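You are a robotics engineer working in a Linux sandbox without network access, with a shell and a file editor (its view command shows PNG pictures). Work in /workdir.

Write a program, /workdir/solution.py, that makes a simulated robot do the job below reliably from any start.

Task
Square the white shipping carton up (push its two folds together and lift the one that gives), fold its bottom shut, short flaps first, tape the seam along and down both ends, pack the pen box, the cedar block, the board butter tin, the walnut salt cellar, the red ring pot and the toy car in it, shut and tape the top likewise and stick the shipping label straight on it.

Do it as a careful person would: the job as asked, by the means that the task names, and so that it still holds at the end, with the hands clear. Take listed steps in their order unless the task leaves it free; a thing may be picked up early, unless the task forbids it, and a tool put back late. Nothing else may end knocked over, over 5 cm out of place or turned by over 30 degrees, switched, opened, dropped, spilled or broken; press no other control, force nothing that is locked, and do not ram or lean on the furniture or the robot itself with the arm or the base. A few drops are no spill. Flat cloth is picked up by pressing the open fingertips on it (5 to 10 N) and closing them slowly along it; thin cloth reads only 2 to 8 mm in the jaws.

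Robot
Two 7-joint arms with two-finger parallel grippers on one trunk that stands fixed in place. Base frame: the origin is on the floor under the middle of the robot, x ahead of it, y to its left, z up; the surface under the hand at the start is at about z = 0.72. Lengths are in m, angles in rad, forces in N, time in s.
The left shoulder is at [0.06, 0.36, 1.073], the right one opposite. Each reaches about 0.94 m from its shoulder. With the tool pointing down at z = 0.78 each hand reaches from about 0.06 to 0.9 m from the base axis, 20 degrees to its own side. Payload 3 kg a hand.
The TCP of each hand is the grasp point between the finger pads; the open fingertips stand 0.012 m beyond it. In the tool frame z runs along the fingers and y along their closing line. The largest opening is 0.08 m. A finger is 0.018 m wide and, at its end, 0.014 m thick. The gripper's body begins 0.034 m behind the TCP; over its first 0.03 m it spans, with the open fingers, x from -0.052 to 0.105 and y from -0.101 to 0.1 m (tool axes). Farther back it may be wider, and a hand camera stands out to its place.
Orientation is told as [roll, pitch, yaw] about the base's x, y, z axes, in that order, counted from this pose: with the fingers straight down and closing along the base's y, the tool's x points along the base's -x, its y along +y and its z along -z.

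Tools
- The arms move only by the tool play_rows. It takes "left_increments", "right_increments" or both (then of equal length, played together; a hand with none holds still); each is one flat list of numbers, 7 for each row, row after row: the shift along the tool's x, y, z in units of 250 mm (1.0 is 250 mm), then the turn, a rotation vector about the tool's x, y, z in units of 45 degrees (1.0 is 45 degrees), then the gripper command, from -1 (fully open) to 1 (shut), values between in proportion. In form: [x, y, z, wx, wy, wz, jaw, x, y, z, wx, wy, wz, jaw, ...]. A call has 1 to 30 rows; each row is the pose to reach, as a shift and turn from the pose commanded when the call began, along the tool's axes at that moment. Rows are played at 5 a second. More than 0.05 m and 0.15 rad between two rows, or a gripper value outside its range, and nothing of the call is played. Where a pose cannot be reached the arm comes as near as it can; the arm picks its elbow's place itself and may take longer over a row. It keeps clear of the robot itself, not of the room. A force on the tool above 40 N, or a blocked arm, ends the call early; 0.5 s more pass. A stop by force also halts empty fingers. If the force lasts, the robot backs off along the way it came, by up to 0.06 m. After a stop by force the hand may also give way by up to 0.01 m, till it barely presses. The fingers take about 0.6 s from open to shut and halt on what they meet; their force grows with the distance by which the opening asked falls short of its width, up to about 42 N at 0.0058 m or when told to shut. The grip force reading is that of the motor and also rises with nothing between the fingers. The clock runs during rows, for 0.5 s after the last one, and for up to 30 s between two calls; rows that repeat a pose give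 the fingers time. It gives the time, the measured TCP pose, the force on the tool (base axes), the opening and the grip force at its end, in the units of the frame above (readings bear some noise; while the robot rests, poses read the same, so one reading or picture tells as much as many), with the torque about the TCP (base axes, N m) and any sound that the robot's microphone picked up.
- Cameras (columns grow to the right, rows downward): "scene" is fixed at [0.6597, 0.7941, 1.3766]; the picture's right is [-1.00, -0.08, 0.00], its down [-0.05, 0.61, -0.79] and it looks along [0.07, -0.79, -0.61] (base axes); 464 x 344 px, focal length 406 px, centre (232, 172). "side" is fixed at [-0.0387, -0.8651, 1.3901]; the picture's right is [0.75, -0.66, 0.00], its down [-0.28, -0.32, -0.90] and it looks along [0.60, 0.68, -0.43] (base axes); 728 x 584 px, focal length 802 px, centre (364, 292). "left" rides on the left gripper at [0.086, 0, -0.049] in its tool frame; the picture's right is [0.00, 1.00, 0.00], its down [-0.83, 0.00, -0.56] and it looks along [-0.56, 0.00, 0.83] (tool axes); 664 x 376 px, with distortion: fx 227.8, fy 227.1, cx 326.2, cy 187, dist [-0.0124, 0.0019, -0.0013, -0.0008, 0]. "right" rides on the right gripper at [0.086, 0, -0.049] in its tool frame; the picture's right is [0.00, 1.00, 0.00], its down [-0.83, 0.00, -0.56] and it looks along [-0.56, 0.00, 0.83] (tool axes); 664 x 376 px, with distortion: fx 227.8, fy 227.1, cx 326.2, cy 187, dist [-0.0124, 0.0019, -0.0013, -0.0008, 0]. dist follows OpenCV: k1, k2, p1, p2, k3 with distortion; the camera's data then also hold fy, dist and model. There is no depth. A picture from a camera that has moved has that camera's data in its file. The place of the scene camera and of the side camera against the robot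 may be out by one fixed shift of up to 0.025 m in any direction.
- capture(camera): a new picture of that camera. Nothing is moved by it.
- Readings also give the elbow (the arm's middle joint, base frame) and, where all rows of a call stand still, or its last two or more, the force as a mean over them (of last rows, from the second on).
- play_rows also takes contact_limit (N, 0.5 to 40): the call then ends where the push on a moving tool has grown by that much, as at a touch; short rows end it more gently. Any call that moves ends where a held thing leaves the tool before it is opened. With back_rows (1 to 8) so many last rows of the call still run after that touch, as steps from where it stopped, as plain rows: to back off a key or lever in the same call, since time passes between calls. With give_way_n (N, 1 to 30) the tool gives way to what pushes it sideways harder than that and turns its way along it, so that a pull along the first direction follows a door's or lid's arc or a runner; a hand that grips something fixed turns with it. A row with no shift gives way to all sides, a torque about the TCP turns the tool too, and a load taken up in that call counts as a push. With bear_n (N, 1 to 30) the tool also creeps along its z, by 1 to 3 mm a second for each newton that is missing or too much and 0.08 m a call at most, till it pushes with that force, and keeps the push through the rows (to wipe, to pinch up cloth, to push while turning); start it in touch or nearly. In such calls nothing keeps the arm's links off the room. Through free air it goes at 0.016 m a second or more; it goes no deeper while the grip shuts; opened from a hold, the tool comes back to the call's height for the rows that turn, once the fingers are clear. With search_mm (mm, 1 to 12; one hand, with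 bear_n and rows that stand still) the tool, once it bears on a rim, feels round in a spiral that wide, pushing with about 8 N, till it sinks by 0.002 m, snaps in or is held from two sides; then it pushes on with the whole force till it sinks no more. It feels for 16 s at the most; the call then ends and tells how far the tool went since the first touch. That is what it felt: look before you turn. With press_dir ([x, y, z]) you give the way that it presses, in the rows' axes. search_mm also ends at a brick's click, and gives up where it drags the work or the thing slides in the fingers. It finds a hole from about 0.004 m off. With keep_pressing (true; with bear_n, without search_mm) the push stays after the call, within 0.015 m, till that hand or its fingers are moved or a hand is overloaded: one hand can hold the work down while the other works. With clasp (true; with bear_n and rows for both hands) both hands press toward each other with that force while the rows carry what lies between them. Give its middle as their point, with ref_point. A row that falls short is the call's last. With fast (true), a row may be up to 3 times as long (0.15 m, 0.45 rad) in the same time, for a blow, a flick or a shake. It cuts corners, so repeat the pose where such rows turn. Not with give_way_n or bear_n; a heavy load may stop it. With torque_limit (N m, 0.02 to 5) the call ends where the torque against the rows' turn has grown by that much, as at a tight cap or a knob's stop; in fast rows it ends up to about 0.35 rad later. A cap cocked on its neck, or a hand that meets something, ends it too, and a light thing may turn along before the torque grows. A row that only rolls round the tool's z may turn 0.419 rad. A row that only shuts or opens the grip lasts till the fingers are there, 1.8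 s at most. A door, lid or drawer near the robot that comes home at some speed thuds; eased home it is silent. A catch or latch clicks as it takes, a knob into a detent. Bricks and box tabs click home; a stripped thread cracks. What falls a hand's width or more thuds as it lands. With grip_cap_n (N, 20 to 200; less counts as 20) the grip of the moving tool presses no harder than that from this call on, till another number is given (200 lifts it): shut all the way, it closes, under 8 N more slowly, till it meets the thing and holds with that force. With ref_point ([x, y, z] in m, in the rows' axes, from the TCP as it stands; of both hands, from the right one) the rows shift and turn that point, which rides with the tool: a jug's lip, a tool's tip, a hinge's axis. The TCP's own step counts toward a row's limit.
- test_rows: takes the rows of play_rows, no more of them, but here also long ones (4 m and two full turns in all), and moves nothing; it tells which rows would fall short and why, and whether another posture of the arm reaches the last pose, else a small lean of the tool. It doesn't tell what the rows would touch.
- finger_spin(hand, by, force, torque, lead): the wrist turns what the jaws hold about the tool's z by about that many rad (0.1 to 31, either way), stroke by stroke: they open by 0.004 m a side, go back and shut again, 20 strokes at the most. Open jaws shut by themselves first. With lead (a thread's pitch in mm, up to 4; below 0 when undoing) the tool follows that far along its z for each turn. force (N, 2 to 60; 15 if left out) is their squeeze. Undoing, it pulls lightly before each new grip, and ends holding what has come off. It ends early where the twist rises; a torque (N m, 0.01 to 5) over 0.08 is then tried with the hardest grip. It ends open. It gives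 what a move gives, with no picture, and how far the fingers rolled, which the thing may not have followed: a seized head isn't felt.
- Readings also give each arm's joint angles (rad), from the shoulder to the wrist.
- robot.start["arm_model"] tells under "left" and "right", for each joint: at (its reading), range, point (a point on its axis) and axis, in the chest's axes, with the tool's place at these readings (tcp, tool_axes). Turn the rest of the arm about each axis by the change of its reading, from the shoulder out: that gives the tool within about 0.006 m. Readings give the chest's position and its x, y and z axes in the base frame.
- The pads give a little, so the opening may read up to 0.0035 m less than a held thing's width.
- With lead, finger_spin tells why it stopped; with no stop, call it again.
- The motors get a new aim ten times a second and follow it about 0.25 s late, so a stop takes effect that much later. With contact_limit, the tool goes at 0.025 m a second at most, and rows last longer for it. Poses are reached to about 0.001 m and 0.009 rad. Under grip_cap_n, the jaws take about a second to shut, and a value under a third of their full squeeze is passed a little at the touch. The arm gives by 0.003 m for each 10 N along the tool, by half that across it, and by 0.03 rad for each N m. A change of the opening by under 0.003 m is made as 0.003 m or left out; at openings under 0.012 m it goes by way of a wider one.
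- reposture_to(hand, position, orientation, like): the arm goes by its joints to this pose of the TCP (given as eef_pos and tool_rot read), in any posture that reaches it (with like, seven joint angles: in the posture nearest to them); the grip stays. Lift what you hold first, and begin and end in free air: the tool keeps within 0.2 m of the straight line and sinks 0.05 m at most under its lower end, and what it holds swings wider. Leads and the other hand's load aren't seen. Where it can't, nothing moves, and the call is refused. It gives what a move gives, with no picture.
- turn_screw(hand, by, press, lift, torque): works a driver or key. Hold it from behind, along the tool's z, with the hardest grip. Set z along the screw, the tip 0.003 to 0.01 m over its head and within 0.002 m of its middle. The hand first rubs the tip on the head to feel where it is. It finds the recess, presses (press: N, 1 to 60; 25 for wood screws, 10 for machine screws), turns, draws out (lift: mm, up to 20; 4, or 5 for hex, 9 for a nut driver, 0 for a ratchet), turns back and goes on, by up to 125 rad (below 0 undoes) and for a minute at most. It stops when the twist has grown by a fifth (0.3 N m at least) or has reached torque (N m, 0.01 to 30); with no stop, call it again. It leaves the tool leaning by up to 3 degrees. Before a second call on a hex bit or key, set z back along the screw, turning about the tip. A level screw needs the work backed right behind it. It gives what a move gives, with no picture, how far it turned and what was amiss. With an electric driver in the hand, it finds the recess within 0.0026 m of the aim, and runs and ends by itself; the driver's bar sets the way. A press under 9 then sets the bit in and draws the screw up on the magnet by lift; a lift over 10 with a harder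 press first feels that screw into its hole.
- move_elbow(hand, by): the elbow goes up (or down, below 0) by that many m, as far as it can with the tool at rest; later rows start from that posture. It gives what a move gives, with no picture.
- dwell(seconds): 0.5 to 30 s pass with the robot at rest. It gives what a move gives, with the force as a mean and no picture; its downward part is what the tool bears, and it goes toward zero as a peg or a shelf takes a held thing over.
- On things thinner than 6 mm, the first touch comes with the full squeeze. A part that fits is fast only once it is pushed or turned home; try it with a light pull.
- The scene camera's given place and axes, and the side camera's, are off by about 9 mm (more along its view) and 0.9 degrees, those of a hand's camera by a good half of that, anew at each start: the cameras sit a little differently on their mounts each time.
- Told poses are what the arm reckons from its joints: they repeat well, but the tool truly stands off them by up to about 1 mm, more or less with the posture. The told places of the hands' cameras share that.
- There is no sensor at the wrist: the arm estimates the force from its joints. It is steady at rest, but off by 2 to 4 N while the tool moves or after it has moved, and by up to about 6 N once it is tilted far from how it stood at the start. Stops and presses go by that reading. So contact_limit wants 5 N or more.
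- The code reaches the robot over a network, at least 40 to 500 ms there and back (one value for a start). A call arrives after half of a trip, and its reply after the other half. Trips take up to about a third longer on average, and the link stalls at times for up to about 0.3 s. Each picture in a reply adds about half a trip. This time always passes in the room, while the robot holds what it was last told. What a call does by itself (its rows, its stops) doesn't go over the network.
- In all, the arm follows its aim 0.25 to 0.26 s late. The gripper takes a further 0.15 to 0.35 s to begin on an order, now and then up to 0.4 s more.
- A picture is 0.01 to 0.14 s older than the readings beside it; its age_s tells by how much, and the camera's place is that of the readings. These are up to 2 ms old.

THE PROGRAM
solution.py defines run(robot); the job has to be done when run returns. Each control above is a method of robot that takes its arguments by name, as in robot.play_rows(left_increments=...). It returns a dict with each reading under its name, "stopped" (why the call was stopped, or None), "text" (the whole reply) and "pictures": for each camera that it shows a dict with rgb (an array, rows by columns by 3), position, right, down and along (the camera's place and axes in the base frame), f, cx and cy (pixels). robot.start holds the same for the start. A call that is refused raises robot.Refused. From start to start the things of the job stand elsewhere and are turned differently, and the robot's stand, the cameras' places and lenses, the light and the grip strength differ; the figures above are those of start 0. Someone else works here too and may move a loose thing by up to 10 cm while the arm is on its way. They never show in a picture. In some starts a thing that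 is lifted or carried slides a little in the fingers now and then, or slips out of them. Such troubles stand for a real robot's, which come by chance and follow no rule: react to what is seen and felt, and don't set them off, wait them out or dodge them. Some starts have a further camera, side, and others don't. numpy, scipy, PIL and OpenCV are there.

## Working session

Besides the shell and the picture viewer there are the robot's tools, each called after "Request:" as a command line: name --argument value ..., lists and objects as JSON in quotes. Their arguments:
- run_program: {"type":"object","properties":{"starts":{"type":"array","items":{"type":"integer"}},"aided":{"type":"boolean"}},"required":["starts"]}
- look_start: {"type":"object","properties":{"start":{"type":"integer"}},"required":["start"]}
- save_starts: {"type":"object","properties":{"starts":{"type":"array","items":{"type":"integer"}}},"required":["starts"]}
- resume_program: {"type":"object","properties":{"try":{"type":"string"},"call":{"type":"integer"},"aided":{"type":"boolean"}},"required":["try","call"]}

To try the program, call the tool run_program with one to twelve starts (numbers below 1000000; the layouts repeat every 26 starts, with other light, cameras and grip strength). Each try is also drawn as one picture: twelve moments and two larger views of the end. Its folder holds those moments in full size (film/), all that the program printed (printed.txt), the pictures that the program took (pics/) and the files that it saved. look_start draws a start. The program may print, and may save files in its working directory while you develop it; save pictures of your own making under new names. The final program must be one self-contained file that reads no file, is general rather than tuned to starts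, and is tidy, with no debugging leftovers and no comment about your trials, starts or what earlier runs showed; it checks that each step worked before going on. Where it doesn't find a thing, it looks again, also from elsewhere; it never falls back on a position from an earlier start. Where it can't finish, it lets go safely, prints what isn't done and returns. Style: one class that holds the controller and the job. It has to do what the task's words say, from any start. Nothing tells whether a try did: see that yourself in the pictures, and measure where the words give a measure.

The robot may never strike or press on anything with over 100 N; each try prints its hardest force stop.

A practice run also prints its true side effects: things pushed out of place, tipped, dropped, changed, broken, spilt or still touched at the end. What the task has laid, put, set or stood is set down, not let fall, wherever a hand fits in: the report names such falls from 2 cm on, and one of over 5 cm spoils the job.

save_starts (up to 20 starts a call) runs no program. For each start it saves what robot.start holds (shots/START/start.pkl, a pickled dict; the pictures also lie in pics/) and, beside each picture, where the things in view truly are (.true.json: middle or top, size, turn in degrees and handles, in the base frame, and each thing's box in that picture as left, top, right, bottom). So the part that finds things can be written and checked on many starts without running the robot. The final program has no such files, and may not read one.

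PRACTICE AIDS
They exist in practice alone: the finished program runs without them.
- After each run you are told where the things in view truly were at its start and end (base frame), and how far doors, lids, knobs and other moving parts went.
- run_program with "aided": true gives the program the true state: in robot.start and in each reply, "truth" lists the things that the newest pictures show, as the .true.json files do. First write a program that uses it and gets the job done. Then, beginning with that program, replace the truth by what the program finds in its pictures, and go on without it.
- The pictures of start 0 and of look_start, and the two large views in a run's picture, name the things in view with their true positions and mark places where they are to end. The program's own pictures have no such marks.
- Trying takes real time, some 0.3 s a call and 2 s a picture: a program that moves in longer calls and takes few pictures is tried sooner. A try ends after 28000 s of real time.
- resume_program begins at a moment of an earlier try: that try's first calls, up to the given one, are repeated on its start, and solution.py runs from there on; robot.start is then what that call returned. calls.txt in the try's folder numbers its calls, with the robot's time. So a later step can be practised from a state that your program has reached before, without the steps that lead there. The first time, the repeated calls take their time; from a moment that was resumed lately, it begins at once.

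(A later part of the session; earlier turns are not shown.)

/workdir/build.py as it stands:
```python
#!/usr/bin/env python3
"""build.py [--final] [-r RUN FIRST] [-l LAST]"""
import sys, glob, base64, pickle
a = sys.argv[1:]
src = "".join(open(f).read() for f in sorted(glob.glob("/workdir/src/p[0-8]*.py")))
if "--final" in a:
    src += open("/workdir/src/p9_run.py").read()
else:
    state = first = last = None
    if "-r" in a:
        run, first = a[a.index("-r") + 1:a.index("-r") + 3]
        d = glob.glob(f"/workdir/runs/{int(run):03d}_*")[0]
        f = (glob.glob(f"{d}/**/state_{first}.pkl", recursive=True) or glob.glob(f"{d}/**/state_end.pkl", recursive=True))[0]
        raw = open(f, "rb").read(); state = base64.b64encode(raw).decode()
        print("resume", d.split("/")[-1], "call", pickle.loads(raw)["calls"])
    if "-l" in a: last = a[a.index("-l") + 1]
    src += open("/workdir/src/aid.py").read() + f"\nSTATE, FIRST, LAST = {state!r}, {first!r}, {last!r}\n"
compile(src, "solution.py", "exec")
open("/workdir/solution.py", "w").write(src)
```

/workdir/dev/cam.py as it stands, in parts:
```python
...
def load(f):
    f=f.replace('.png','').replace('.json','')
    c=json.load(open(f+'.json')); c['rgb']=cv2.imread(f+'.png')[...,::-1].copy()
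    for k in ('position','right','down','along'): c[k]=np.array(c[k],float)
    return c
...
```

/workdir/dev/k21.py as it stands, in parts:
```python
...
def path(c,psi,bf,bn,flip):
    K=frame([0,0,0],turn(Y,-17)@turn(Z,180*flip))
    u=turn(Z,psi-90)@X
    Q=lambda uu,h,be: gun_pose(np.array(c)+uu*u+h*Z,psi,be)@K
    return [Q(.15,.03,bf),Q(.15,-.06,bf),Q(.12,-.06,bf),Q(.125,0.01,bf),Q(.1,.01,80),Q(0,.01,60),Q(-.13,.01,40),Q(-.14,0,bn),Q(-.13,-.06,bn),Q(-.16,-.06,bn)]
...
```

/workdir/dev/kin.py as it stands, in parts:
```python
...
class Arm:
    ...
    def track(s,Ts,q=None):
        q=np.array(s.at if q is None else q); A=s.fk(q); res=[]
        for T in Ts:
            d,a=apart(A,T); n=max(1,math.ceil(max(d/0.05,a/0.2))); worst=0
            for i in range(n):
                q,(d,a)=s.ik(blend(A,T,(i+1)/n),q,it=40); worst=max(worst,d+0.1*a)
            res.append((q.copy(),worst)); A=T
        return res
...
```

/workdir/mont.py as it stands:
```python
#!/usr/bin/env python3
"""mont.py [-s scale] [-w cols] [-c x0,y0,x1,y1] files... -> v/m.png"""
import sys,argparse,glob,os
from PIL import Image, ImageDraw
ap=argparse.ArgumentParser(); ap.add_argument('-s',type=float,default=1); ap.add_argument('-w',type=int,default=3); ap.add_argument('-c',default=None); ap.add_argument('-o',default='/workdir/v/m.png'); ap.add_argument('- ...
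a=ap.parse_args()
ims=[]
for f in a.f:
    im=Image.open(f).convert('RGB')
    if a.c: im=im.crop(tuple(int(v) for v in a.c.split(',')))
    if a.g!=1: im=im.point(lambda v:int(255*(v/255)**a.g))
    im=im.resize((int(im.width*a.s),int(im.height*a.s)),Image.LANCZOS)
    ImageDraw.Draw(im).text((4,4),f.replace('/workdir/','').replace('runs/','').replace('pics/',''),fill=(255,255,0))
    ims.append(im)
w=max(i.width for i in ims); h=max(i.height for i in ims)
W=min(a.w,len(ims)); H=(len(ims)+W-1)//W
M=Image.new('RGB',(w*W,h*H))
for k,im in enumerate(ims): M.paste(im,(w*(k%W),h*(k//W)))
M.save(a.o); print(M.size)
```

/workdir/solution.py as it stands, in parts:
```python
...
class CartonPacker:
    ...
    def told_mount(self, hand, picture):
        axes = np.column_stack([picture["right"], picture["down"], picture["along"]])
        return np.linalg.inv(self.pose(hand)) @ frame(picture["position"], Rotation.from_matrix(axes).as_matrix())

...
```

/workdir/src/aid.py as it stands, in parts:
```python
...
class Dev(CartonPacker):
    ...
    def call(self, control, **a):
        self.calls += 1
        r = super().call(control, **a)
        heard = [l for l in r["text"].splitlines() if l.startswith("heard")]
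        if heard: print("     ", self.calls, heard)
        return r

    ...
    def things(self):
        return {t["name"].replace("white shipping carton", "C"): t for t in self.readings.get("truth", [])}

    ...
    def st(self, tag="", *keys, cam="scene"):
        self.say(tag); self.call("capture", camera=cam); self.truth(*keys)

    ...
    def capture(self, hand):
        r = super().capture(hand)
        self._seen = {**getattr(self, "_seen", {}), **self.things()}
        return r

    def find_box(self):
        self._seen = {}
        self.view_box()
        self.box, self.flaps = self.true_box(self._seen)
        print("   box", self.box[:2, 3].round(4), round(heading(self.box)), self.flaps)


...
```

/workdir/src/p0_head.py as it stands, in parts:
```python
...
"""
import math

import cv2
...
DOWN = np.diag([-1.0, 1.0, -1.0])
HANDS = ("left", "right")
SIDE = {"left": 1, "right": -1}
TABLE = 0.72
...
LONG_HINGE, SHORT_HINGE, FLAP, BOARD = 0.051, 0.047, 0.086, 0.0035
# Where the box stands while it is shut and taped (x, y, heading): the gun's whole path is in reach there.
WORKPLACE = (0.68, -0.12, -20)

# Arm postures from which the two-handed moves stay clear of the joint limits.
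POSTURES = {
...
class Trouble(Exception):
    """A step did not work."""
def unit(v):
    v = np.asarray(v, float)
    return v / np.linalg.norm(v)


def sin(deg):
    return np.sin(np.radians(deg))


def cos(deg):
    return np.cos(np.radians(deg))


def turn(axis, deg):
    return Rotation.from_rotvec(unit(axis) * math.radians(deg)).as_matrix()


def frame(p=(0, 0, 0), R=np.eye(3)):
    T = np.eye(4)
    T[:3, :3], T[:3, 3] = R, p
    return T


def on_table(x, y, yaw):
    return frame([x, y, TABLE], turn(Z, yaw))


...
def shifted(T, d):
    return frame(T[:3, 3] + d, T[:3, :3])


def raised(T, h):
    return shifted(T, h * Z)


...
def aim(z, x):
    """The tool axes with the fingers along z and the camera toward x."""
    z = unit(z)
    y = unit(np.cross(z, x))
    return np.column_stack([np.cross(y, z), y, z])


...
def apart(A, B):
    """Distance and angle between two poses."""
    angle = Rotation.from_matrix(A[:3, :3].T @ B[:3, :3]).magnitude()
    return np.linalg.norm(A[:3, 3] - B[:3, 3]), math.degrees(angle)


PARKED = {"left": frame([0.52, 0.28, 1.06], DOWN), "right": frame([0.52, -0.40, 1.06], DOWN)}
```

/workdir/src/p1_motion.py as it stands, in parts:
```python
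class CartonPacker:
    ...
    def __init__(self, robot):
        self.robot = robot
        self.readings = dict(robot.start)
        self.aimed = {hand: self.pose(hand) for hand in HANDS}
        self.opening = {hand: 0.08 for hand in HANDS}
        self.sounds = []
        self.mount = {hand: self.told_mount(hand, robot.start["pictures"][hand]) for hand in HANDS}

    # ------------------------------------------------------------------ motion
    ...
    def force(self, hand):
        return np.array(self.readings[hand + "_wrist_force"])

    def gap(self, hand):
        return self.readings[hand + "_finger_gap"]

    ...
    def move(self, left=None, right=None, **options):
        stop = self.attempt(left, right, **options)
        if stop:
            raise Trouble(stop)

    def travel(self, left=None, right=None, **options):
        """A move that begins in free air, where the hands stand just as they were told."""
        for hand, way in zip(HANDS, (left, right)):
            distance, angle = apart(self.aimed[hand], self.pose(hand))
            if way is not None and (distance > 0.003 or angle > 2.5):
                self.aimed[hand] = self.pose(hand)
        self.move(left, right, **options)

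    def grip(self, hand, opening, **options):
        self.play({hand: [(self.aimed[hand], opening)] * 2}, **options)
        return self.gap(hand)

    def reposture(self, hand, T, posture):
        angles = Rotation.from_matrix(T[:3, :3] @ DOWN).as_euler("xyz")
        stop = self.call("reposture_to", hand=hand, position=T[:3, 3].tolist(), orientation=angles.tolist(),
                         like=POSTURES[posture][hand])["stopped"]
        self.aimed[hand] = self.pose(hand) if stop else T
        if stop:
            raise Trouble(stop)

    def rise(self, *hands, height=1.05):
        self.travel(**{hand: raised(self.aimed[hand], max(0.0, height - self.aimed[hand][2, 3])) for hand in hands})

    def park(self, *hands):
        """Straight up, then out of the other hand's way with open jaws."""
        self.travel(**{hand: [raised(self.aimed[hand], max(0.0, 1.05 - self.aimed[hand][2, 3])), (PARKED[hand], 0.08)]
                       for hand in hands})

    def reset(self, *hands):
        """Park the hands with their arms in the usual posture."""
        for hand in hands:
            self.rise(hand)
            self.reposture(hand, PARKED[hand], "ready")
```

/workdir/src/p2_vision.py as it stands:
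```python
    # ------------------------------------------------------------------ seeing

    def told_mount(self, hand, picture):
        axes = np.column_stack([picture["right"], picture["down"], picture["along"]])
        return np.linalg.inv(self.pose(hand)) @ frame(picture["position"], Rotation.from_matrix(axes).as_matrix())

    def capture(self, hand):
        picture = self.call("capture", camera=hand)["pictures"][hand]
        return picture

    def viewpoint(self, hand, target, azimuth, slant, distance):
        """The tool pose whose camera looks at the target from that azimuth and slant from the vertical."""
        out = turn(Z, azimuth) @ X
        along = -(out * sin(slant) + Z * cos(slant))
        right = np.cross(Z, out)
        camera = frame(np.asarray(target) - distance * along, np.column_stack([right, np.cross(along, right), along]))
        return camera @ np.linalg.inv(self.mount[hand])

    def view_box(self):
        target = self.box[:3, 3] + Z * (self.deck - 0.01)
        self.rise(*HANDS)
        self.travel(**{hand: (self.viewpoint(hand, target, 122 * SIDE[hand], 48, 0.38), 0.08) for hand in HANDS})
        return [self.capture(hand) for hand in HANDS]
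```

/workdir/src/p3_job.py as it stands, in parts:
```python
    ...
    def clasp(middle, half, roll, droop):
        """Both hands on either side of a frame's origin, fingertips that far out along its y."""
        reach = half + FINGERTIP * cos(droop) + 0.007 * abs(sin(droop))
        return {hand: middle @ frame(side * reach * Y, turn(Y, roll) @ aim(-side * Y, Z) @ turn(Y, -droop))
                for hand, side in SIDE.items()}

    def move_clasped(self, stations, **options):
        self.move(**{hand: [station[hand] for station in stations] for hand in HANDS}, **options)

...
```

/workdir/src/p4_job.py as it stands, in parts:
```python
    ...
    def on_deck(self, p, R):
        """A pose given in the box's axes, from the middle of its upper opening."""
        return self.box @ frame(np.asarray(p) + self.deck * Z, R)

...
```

```bash
cd /workdir/dev; cat > /tmp/k.py <<'E'
import sys; sys.path.insert(0,'/workdir/dev')
from kin import *
Ct = frame([0.086, 0, -0.049], np.column_stack([[0, 1, 0], [-0.8267, 0, -0.5626], [-0.5626, 0, 0.8267]]))
def vp(target,az,sl,d):
    out=turn(Z,az)@X; al=-(out*math.sin(math.radians(sl))+Z*math.cos(math.radians(sl))); r=np.cross(Z,out)
    return frame(np.array(target)-d*al,np.column_stack([r,np.cross(al,r),al]))@np.linalg.inv(Ct)
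for h,s in (('left',1),('right',-1)):
    P=frame([0.52,0.28 if s>0 else -0.4,1.06],DOWN)
    for sl in (48,34):
        T=vp([.68,-.12,.897],122*s,sl,.38)
        print(h,sl,T[:3,3].round(3),T[:3,2].round(2))
        for q,w in ARM[h].track([P,T]): print('   ',q.round(2),round(w,4))
E
python3 /tmp/k.py; grep -c . ../runs/038_start1/calls.txt; ls ../runs/038_start1/pics/*.png
```

```text
left 48 [0.55  0.088 1.059] [ 0.53 -0.84 -0.14]
    [ 0.1  -0.23  0.07  2.35  0.02  1.02  0.16] 0.0
    [ 0.28 -0.09  0.08  2.5   2.26  0.9   0.55] 0.0
left 34 [0.575 0.049 1.114] [ 0.49 -0.79 -0.37]
    [ 0.1  -0.23  0.07  2.35  0.02  1.02  0.16] 0.0
    [ 0.3  -0.09  0.2   2.28  1.94  0.52  0.96] 0.0
right 48 [ 0.55  -0.328  1.059] [ 0.53  0.84 -0.14]
    [ 0.04 -0.24 -0.12  2.37 -0.03  1.02 -0.06] 0.0
    [-0.01 -0.12 -0.29  2.56  1.67  1.27  0.69] 0.0
right 34 [ 0.575 -0.289  1.114] [ 0.49  0.79 -0.37]
    [ 0.04 -0.24 -0.12  2.37 -0.03  1.02 -0.06] 0.0
    [ 0.05 -0.25 -0.15  2.46  1.49  0.96  1.03] 0.0
78
../runs/038_start1/pics/060_left.png
../runs/038_start1/pics/061_right.png
../runs/038_start1/pics/068_scene.png
../runs/038_start1/pics/076_scene.png
../runs/038_start1/pics/082_left.png
../runs/038_start1/pics/083_right.png
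../runs/038_start1/pics/084_scene.png
../runs/038_start1/pics/095_left.png
../runs/038_start1/pics/096_right.png
../runs/038_start1/pics/097_scene.png
../runs/038_start1/pics/100_scene.png
```

```bash
cd /workdir/src; sed -i 's/right = np.cross(Z, out)/right = np.cross(out, Z)/' p2_vision.py; sed -i 's/r=np.cross(Z,out)/r=np.cross(out,Z)/' /tmp/k.py; python3 /tmp/k.py
cat > p5_job.py <<'E'
    # ------------------------------------------------------------------ taping

    def straddle(self):
        """The left fingers press both long flaps shut near the close end, one on each."""
        pose = self.on_deck([-0.08, 0, 0.012], turn(Y, -15) @ aim(-Z, -X))
        self.travel(left=[(raised(pose, 0.113), 0.08), raised(pose, 0.075)])
        self.move(left=[raised(pose, 0.048), (raised(pose, 0.033), 0.06), (raised(pose, 0.018), 0.046),
                        (raised(pose, 0.007), 0.04), pose], pace=0.005)

    def at_roller(self, along, height, lean):
        """The tool pose that puts the gun's roller over the seam; lean is the gun's slope toward its handle."""
        R = aim(Y, -X * cos(lean) + Z * sin(lean))
        return self.on_deck([along, 0, height], R) @ np.linalg.inv(self.roller)

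    def take_gun(self):
        self.find_gun()
        grasp = self.gun @ frame([0, 0, 0.029], DOWN @ turn(Y, -17))
        self.travel(right=[(raised(grasp, 0.25), 0.06), raised(grasp, 0.06)])
        self.move(right=grasp, pace=0.012)
        self.grip("right", 0, grip_cap_n=200)
        self.move(right=raised(grasp, 0.02), pace=0.004)
        self.move(right=raised(grasp, 0.25), pace=0.025)
        self.gun_rest = grasp
        self.roller = frame(R=turn(Y, 17)) @ frame([-0.1745, -0.0335, 0])

    def gun_aloft(self):
        return frame([0.70, -0.38, TABLE + self.deck + 0.21], turn(Z, 30) @ turn(Y, -20) @ turn(X, 45) @ DOWN @ turn(Y, -17))

    def run_tape(self):
        """Up the far end, along the seam and down the close end, where the blade cuts the tape."""
        def run(*stations, **options):
            self.move(right=[self.at_roller(*station) for station in stations], **options)
            self.gs(stations[-1])

        self.move(right=[self.gun_aloft(), self.at_roller(0.17, 0.05, 92), self.at_roller(0.155, -0.058, 95)], twist=6)
        self.gs("pre")
        run((0.127, -0.058, 95), pace=0.004)
        run((0.127, -0.03, 95), pace=0.004)
        run((0.127, -0.005, 95), pace=0.004)
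        run((0.13, 0.005, 92), (0.126, 0.01, 86), (0.118, 0.01, 80), pace=0.003, twist=3)
        run((0.05, 0.01, 80), pace=0.005)
        self.st("top")
        aside = self.on_deck([0, 0.068, 0.0095], turn(X, -40) @ aim(-Z, Y))
        v = self.box[:3, 1]
        self.move(left=raised(self.aimed["left"], 0.03), pace=0.01)
        self.move(left=[(shifted(self.aimed["left"], 0.1 * v + 0.03 * Z), 0.06), shifted(aside, 0.06 * v + 0.04 * Z),
                        raised(aside, 0.02)])
        self.move(left=aside, pace=0.005)
        self.st("aside")
        run((-0.04, 0.01, 60), (-0.12, 0.01, 45), pace=0.01)
        run((-0.128, 0.009, 32), (-0.135, 0.004, 22), (-0.137, -0.004, 20), pace=0.004, twist=4.5)
        run((-0.133, -0.02, 20), (-0.131, -0.055, 20), pace=0.004)
        run((-0.133, -0.055, 52), twist=3)
        run((-0.17, -0.055, 52), pace=0.005)
        self.st("taped")

    def return_gun(self):
        self.move(right=[self.at_roller(-0.17, 0.05, 60), self.at_roller(-0.05, 0.08, 70), self.gun_aloft(),
                         raised(self.gun_rest, 0.2), raised(self.gun_rest, 0.02)], twist=7)
        self.move(right=self.gun_rest, pace=0.004)
        self.grip("right", 0.055)
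        self.move(left=raised(self.aimed["left"], 0.03), right=raised(self.gun_rest, 0.05), pace=0.012)
        self.reset(*HANDS)
        self.st("gun back", "gun")

    def turn_over(self):
        """Clasp the side walls and turn the box onto its taped bottom."""
        self.find_box()

        def held(box, height, roll, half=0.084):
            return self.clasp(raised(box, height), half, roll, 13 * cos(roll))

        self.park(*HANDS)
        for hand in HANDS:
            self.reposture(hand, held(self.box, 0.28, -180, 0.15)[hand], "turn over")
        self.travel(**{hand: (T, 0.07) for hand, T in held(self.box, 0.115, -180, 0.11).items()})
        self.move(**held(self.box, 0.115, -180), pace=0.005)
        self.st("clasped")
        goal = on_table(*PACKING_PLACE)
        self.move_clasped([held(self.box, 0.19, roll) for roll in range(-180, 1, 10)], pace=0.02, twist=6)
        self.move_clasped([held(goal, 0.19, 0), held(goal, 0.088, 0)], pace=0.015)
        self.move(**held(goal, 0.079, 0), pace=0.003)
        self.st("down")
        self.move(**held(goal, 0.079, 0, 0.12), pace=0.01)
        self.travel(**held(goal, 0.28, 0, 0.16))
        self.box, self.deck = goal, 2 * LONG_HINGE + BOARD / 2
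        self.reset(*HANDS)

    STEPS = ["push_folds", "break_creases", "stand_up", "fold_short_flaps", "turn_box", "fold_long_flaps", "straddle",
             "take_gun", "run_tape", "return_gun", "turn_over"]
E
python3 - <<'E'
s=open('p4_job.py').read()
s=s[:s.index('    STEPS')]
open('p4_job.py','w').write(s)
s=open('p0_head.py').read()
s=s.replace('''WORKPLACE = (0.68, -0.12, -20)
''','''WORKPLACE = (0.68, -0.12, -20)
PACKING_PLACE = (0.68, -0.06, -20)  # where the left hand reaches all of the box's floor
''')
open('p0_head.py','w').write(s)
s=open('aid.py').read()
s=s.replace('''    def find_box(self):''','''    def gs(self, tag):
        d, a = apart(self.aimed["right"], self.pose("right"))
        print("   gun", tag, (self.force("right") @ self.box[:3, :3]).round(1), f"gap {self.gap('right'):.4f} e {d*1000:.1f} {a:.1f}", np.round(self.readings["right_joint angles"], 1))

    def find_gun(self):
        self.rise("right")
        self.travel(right=(frame([0.70, -0.46, 1.0], DOWN), 0.08)); self.capture("right")
        t = self.things()["red tape gun"]; print(t)
        self.gun = on_table(*t["centre"][:2], t["yaw"]) @ frame([-0.033, -0.017, 0])

    def find_box(self):''')
open('aid.py','w').write(s)
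E
cd ..; ./build.py -r 36 fold_short_flaps -l fold_long_flaps
```

```text
left 48 [0.581 0.039 1.124] [ 0.13 -0.2  -0.97]
    [ 0.1  -0.23  0.07  2.35  0.02  1.02  0.16] 0.0
    [ 0.33  0.05  0.2   1.93  0.12  0.95 -0.55] 0.0
left 34 [ 0.613 -0.013  1.163] [-0.  0. -1.]
    [ 0.1  -0.23  0.07  2.35  0.02  1.02  0.16] 0.0
    [ 0.36  0.37  0.29  1.35 -0.11  1.44 -0.36] 0.0
right 48 [ 0.581 -0.279  1.124] [ 0.13  0.2  -0.97]
    [ 0.04 -0.24 -0.12  2.37 -0.03  1.02 -0.06] 0.0
    [ 0.26 -0.18 -0.15  2.18  0.19  1.   -0.99] 0.0
right 34 [ 0.613 -0.227  1.163] [-0. -0. -1.]
    [ 0.04 -0.24 -0.12  2.37 -0.03  1.02 -0.06] 0.0
    [ 0.24  0.02 -0.01  1.81 -0.    1.32 -0.78] 0.0
resume 036_start1 call 42
```

```bash
cd /workdir; grep -l "tape gun" runs/0*/pics/*.true.json shots/*/pics/*.true.json | sed 's/.*\/\([^/]*\)\/pics.*_\(.*\).true.json/\1 \2/' | sort | uniq -c | head -20; python3 -c "
import json,glob
for f in sorted(glob.glob('runs/022*/pics/*.true.json'))[:3]:
    print([t for t in json.load(open(f))['things'] if 'gun' in t['name']])"
```

```text
      1 15 left
      1 15 right
      1 15 scene
      1 15 sidegrep: runs/0*/pics/*.true.json: No such file or directory
```

```bash
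cd /workdir; ./build.py -r 36 fold_short_flaps; python3 -c "
import json
print([t for t in json.load(open('shots/15/pics/000_right.true.json'))['things'] if 'gun' in t['name']])"
```

```text
resume 036_start1 call 42
[{'name': 'red tape gun', 'centre': [0.77, -0.45, 0.749], 'size': [0.307, 0.125, 0.058], 'yaw': 0.0, 'tilt': 0, 'foot_top_z': [0.72, 0.778], 'handles': [[0.676, -0.467, 0.749]], 'box': [175, 90, 263, 245]}]
```

Request:
resume_program --try "036_start1" --call 42 --aided true

```text
start 1: the program crashed; ended at 184 s after 55 calls; force stops 0; side effects: wj carton back bottom is still touched; wj carton front bottom is still touched; picture: runs/039_start1/film.png
truly, at the start (base frame, m): white shipping carton middle [0.728, -0.021, 0.722], turned -104.0 degrees; pen box middle [0.925, 0.225, 0.747], turned -89.0 degrees; white shipping carton inside top [0.685, -0.01, 0.808], turned -104.0 degrees; cedar block middle [0.758, 0.182, 0.746], turned -93.0 degrees; board butter tin middle [0.843, 0.273, 0.748], turned -90.0 degrees; walnut salt cellar middle [0.843, 0.179, 0.753], turned -90.0 degrees; red ring pot middle [0.758, 0.276, 0.752], turned -90.0 degrees; toy car middle [0.683, 0.227, 0.752], turned -86.0 degrees; shipping label middle [0.926, -0.286, 0.795], turned -102.0 degrees; white shipping carton back bottom flap middle [0.596, -0.162, 0.732], turned to 0.0 degrees (shut 90.0, open 0.0); white shipping carton right bottom flap middle [0.591, -0.197, 0.725], turned to -0.0 degrees (shut 90.0, open 0.0); white shipping carton back wall middle [0.687, -0.185, 0.732], turned to 178.0 degrees (shut 90.0, open 0.0); white shipping carton front bottom flap middle [0.637, 0.002, 0.722], turned to 0.0 degrees (shut 90.0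, open 0.0); white shipping carton right wall middle [0.678, -0.22, 0.725], turned to 2.0 degrees (shut 90.0, open 0.0); white shipping carton left bottom flap middle [0.65, 0.036, 0.729], turned to 0.0 degrees (shut 90.0, open 0.0); order board middle [0.803, 0.226, 0.727], turned -90.0 degrees
truly, at the end (base frame, m): white shipping carton middle [0.655, -0.206, 0.856], turned -21.0 degrees; pen box middle [0.925, 0.225, 0.747], turned -89.0 degrees; white shipping carton inside top [0.686, -0.125, 0.901], turned -21.0 degrees; cedar block middle [0.758, 0.182, 0.746], turned -93.0 degrees; board butter tin middle [0.843, 0.273, 0.748], turned -90.0 degrees; walnut salt cellar middle [0.843, 0.179, 0.753], turned -90.0 degrees; red ring pot middle [0.758, 0.276, 0.752], turned -90.0 degrees; toy car middle [0.683, 0.227, 0.752], turned -86.0 degrees; shipping label middle [0.926, -0.286, 0.795], turned -102.0 degrees; white shipping carton left bottom flap middle [0.612, -0.097, 0.903], turned to 89.7 degrees (shut 90.0, open 0.0); white shipping carton left wall middle [0.572, -0.082, 0.856], turned to 89.9 degrees (shut 90.0, open 0.0); white shipping carton front bottom flap middle [0.671, -0.165, 0.907], turned to 89.9 degrees (shut 90.0, open 0.0); white shipping carton back bottom flap middle [0.701, -0.084, 0.907], turned to 90.0 degrees (shut 90.0, open 0.0); white shipping carton back wall middle [0.717, -0.043, 0.856], turned to 90.1 degrees (shut 90.0, open 0.0); white shipping carton right bottom flap middle [0.76, -0.152, 0.903], turned to 89.7 degrees (shut 90.0, open 0.0); white shipping carton left top flap middle [0.572, -0.082, 0.767], turned to 0.0 degrees (shut 90.0, open 0.0)
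truly, parts that move: white shipping carton back bottom flap turns from 90 (shut) to 0 (open) degrees: 0 at the start, -0.2 to 90 on the way, 90 at the end; white shipping carton right bottom flap turns from 90 (shut) to 0 (open) degrees: -0 at the start, -0 to 124.1 on the way, 89.7 at the end; white shipping carton back wall turns from 90 (shut) to 0 (open) degrees: 178 at the start, 89.1 to 178 on the way, 90.1 at the end; white shipping carton front bottom flap turns from 90 (shut) to 0 (open) degrees: 0 at the start, -0.2 to 90.2 on the way, 89.9 at the end; white shipping carton right wall turns from 90 (shut) to 0 (open) degrees: 2 at the start, 2 to 90.9 on the way, 89.7 at the end; white shipping carton left bottom flap turns from 90 (shut) to 0 (open) degrees: 0 at the start, -0.1 to 123.9 on the way, 89.7 at the end; white shipping carton right top flap turns from 90 (shut) to 0 (open) degrees: -0 at the start, -0 to -0 on the way, -0 at the end; white shipping carton left wall turns from 90 (shut) to 0 (open) degrees: 90.9 at the start, 87.5 to 90.9 on the way, 89.9 at the end
== fold_short_flaps call=42 t=83 real=0
   box [ 0.675 -0.12 ] -91 {(1, 0): -0.0, (-1, 0): 0.0, (0, 1): 0.0, (0, -1): 0.0}
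[50 99s] short | l [0.519,0.28,1.06] e0.7 F[0,0,3] g0.0797 | r [0.7,-0.173,0.879] e0.7 F[1,1,2] g0.0000
      T: C [0.586, -0.118, 0.856] y-90.0 t90; baW=92; rbf=124; riW=88
[56 111s] short | l [0.52,0.28,1.06] e0.5 F[-1,0,1] g0.0797 | r [0.702,-0.069,0.879] e1.4 F[2,-2,2] g0.0000
      T: C [0.588, -0.116, 0.856] y-90.0 t90; baW=92; btf=2; lbf=124; leW=88; rbf=84
   box [ 0.6755 -0.119 ] -90 {(1, 0): 65.0, (-1, 0): 65.2, (0, 1): -0.0, (0, -1): -0.2}
[63 118s] shorts | l [0.576,0.039,1.125] e0.6 F[0,1,0] g0.0797 | r [0.576,-0.279,1.124] e0.7 F[1,-1,-1] g0.0800
      T: C [0.589, -0.115, 0.856] y-90.0 t90; baW=92; lbf=65; leW=88; rbf=65; riW=88
== turn_box call=64 t=118 real=33
   box [ 0.68   -0.1205] -20 {(1, 0): 65.0, (-1, 0): 65.1, (0, 1): -0.0, (0, -1): -0.1}
[74 139s] turned | l [0.582,0.039,1.125] e0.3 F[0,2,2] g0.0797 | r [0.581,-0.278,1.125] e0.6 F[2,0,-1] g0.0800
      T: C [0.647, -0.201, 0.856] y-20.0 t90; baW=92; lbf=65; leW=88; rbf=65; riW=88
== fold_long_flaps call=75 t=139 real=53
[77 144s] held | l [0.695,-0.079,0.917] e1.1 F[-2,1,6] g0.0797 | r [0.647,-0.21,1.015] e0.4 F[1,0,-1] g0.0601
      T: C [0.651, -0.203, 0.856] y-21.0 t90; baW=92; lbf=90; leW=88; rbf=90; riW=88
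[82 156s] long1 | l [0.712,-0.031,1.03] e0.6 F[0,0,2] g0.0598 | r [0.678,-0.128,0.923] e2.9 F[2,-2,6] g0.0598
      T: C [0.651, -0.202, 0.856] y-21.0 t90; baW=92; fbf=90; lbf=90; leW=88; rbf=90; riW=88
   box [ 0.686 -0.124] -21 {(1, 0): 87.1, (-1, 0): 86.7, (0, 1): 44.7, (0, -1): 39.7}
[91 173s] longs | l [0.581,0.037,1.125] e1.2 F[1,2,0] g0.0797 | r [0.581,-0.28,1.124] e0.4 F[1,0,-1] g0.0800
      T: C [0.655, -0.205, 0.856] y-21.0 t90; baW=90; bbf=45; fbf=40; lbf=87; leW=90; rbf=87; riW=90
== straddle call=92 t=173 real=88
== take_gun call=94 t=181 real=94
Traceback (most recent call last):
  File "solution.py", line 620, in run
    getattr(job, name)()
    ~~~~~~~~~~~~~~~~~~^^
  File "solution.py", line 440, in take_gun
    self.find_gun()
    ~~~~~~~~~~~~~^^
  File "solution.py", line 595, in find_gun
    t = self.things()["red tape gun"]; print(t)
        ~~~~~~~~~~~~~^^^^^^^^^^^^^^^^
KeyError: 'red tape gun'
```

```bash
cd /workdir; ls runs/039_start1/pics/*.png | tr '\n' ' '; f=$(ls runs/039_start1/pics/*_right.png | tail -1); python3 mont.py -s 1 -w 2 $(ls runs/039_start1/pics/*_left.png | sed -n '1p;2p') $(ls runs/039_start1/pics/*_right.png | sed -n '4p') $f
```

```text
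runs/039_start1/pics/060_left.png runs/039_start1/pics/061_right.png runs/039_start1/pics/068_scene.png runs/039_start1/pics/076_scene.png runs/039_start1/pics/082_left.png runs/039_start1/pics/083_right.png runs/039_start1/pics/084_scene.png runs/039_start1/pics/095_left.png runs/039_start1/pics/096_right.png runs/039_start1/pics/097_scene.png runs/039_start1/pics/100_scene.png runs/039_start1/pics/106_scene.png runs/039_start1/pics/114_left.png runs/039_start1/pics/115_right.png runs/039_start1/pics/116_scene.png runs/039_start1/pics/122_right.png (1328, 752)
```

View /workdir/v/m.png

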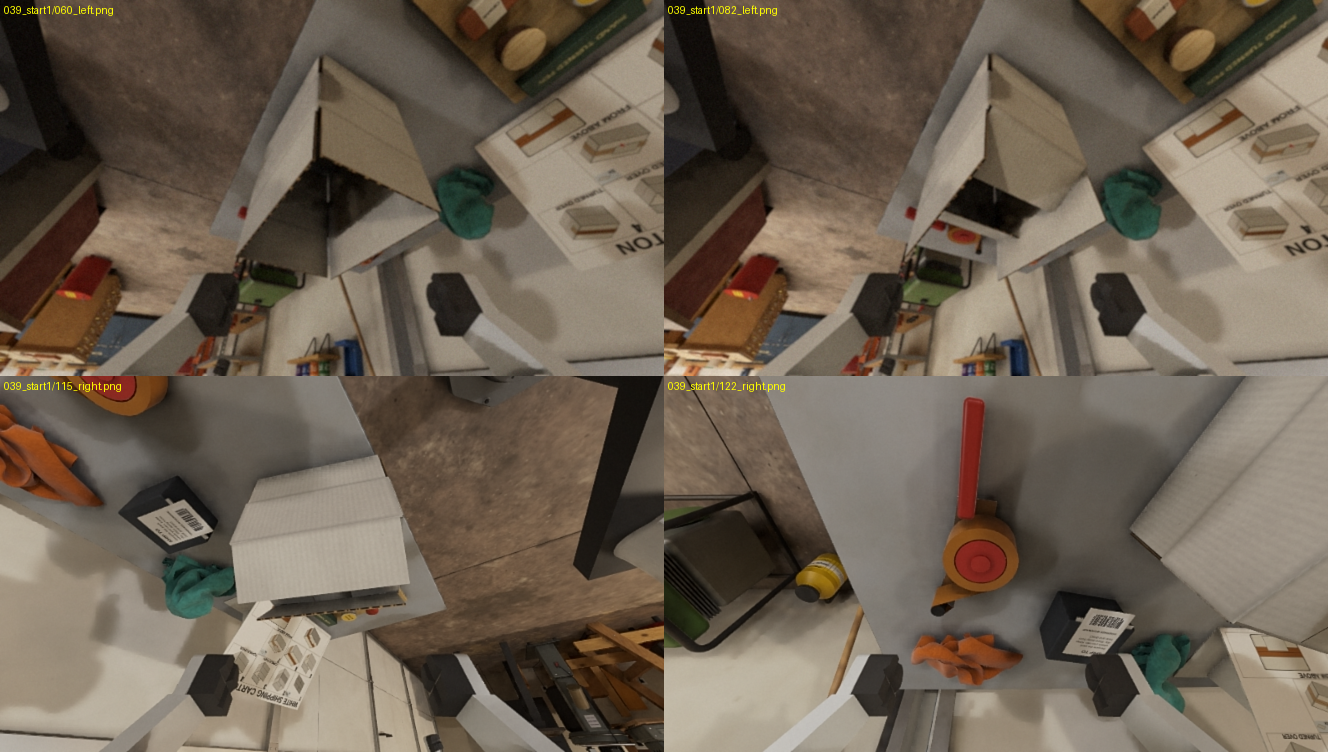

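```bash
cd /workdir/src; python3 -c "import cv2,scipy,numpy; print(cv2.__version__,scipy.__version__,numpy.__version__, hasattr(cv2,'SIFT_create'))"
cat > p2_vision.py <<'E'
    # ------------------------------------------------------------------ cameras

    def make_view(self, hand, picture):
        """An undistorted picture with its camera's pose, as told and as corrected."""
        K = np.array([[picture["f"], 0, picture["cx"]], [0, picture.get("fy", picture["f"]), picture["cy"]], [0, 0, 1]])
        rgb = np.ascontiguousarray(picture["rgb"], np.uint8)
        maps = cv2.initUndistortRectifyMap(K, np.array(picture.get("dist", [0] * 5), float), None, K,
                                           rgb.shape[1::-1], cv2.CV_32FC1)
        axes = np.column_stack([picture["right"], picture["down"], picture["along"]])
        told = frame(picture["position"], Rotation.from_matrix(axes).as_matrix())
        return SimpleNamespace(rgb=cv2.remap(rgb, *maps, cv2.INTER_CUBIC, borderMode=cv2.BORDER_REPLICATE), K=K,
                               hand=hand, told=told, pose=told @ self.correction[hand])

    def capture(self, hand):
        return self.make_view(hand, self.call("capture", camera=hand)["pictures"][hand])

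    @staticmethod
    def viewpoint(target, azimuth, slant, distance):
        """The tool pose whose camera looks at the target from that azimuth and slant from the vertical."""
        out = turn(Z, azimuth) @ X
        along, right = -(out * sin(slant) + Z * cos(slant)), np.cross(out, Z)
        camera = frame(np.asarray(target) - distance * along, np.column_stack([right, np.cross(along, right), along]))
        return camera @ np.linalg.inv(HAND_CAMERA)

    def calibrate(self):
        """Find how each hand camera truly sits, from what it sees of the room in several poses."""
        views = {hand: [] for hand in HANDS}
        self.rise(*HANDS, height=1.0)
        for azimuth, slant, distance in ((180, 40, 0.36), (125, 36, 0.33), (170, 8, 0.34), (230, 36, 0.33),
                                         (180, 30, 0.27)):
            self.travel(**{hand: self.viewpoint([0.76, 0.22 if side > 0 else -0.34, TABLE], side * azimuth, slant,
                                                distance) for hand, side in SIDE.items()})
            for hand in HANDS:
                views[hand].append(self.capture(hand))
        for hand in HANDS:
            self.correction[hand] = self.mounting_error(views[hand])

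    @staticmethod
    def mounting_error(views):
        """The camera's offset that brings matched features of all pairs of views into their epipolar planes."""
        sift, features, pairs = cv2.SIFT_create(contrastThreshold=0.015), [], []
        for view in views:
            grey = cv2.cvtColor(view.rgb, cv2.COLOR_RGB2GRAY)
            points, descriptors = sift.detectAndCompute(cv2.normalize(grey, None, 0, 255, cv2.NORM_MINMAX), None)
            rays = np.array([[*point.pt, 1] for point in points]) @ np.linalg.inv(view.K).T
            features.append((rays / np.linalg.norm(rays, axis=1, keepdims=True), descriptors))
        for i, j in itertools.combinations(range(len(views)), 2):
            found = cv2.BFMatcher().knnMatch(features[i][1], features[j][1], k=2)
            index = np.array([(m.queryIdx, m.trainIdx) for m, n in found if m.distance < 0.75 * n.distance], int)
            index = index.reshape(-1, 2)
            a, b = features[i][0][index[:, 0]], features[j][0][index[:, 1]]
            moved = np.linalg.norm(a - b, axis=1) > 0.01  # the fingers ride with the camera
            pairs.append((views[i].told, views[j].told, a[moved], b[moved]))

        def offset(p):
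            return frame(p[:3], Rotation.from_rotvec(p[3:]).as_matrix())

        def misses(p):
            parts = []
            for A, B, a, b in pairs:
                A, B = A @ offset(p), B @ offset(p)
                a, b, base = a @ A[:3, :3].T, b @ B[:3, :3].T, unit(B[:3, 3] - A[:3, 3])
                na, nb = np.cross(base, a), np.cross(base, b)
                parts.append(np.sum(na * b, 1) / np.sqrt(np.sum(na ** 2 + nb ** 2, 1)))
            return np.concatenate(parts) * views[0].K[0, 0]

        p = np.zeros(6)
        for scale in (3.0, 1.0, 0.4):
            p = least_squares(lambda q: np.r_[misses(q), 20 * q], p, loss="cauchy", f_scale=scale, x_scale=0.01).x
        if np.sum(np.abs(misses(p)) < 1) < 60:
            raise Trouble("a hand camera sees too little to be calibrated")
        return offset(p)

    def view_box(self):
        target = self.box[:3, 3] + Z * (self.deck - 0.01)
        self.rise(*HANDS)
        self.travel(**{hand: (self.viewpoint(target, 122 * SIDE[hand], 48, 0.38), 0.08) for hand in HANDS})
        return [self.capture(hand) for hand in HANDS]

E
python3 - <<'E'
s=open('p0_head.py').read()
s=s.replace("import math\n","import itertools\nimport math\nfrom types import SimpleNamespace\n")
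s=s.replace('''PARKED =''','''HAND_CAMERA = frame([0.086, 0, -0.049], np.column_stack([Y, -unit([0.83, 0, 0.56]), unit([-0.56, 0, 0.83])]))
PARKED =''')
open('p0_head.py','w').write(s)
s=open('p1_motion.py').read()
s=s.replace('''        self.mount = {hand: self.told_mount(hand, robot.start["pictures"][hand]) for hand in HANDS}
''','''        self.correction = {hand: np.eye(4) for hand in HANDS}
''')
open('p1_motion.py','w').write(s)
s=open('p5_job.py').read()
s=s.replace('STEPS = ["push','STEPS = ["calibrate", "push')
open('p5_job.py','w').write(s)
s=open('aid.py').read()
s=s.replace('''        r = super().capture(hand)
''','''        reply = self.call("capture", camera=hand)
        r = self.make_view(hand, reply["pictures"][hand])
        self.shots = getattr(self, "shots", 0) + 1
        pickle.dump(dict(view=r, truth=reply.get("truth"), step=getattr(self, "step", None), call=self.calls,
                         state={k: getattr(self, k, None) for k in ("box", "deck", "flaps", "tube", "shear")},
                         tool={h: self.pose(h) for h in HANDS}), open(f"view_{self.calls:03d}_{hand}.pkl", "wb"))
''')
s=s.replace('''        try:
            getattr(job, name)()''','''        job.step = name
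        try:
            getattr(job, name)()''')
s=s.replace('''    def gs(self''','''    def calibrate(self):
        super().calibrate()
        for h in HANDS: print("   cal", h, (self.correction[h][:3, 3] * 1000).round(1), np.degrees(Rotation.from_matrix(self.correction[h][:3, :3]).as_rotvec()).round(2))

    def gs(self''')
open('aid.py','w').write(s)
E
cd ..; ./build.py -l calibrate
```

```text
4.12.0 1.16.1 2.3.5 True
```

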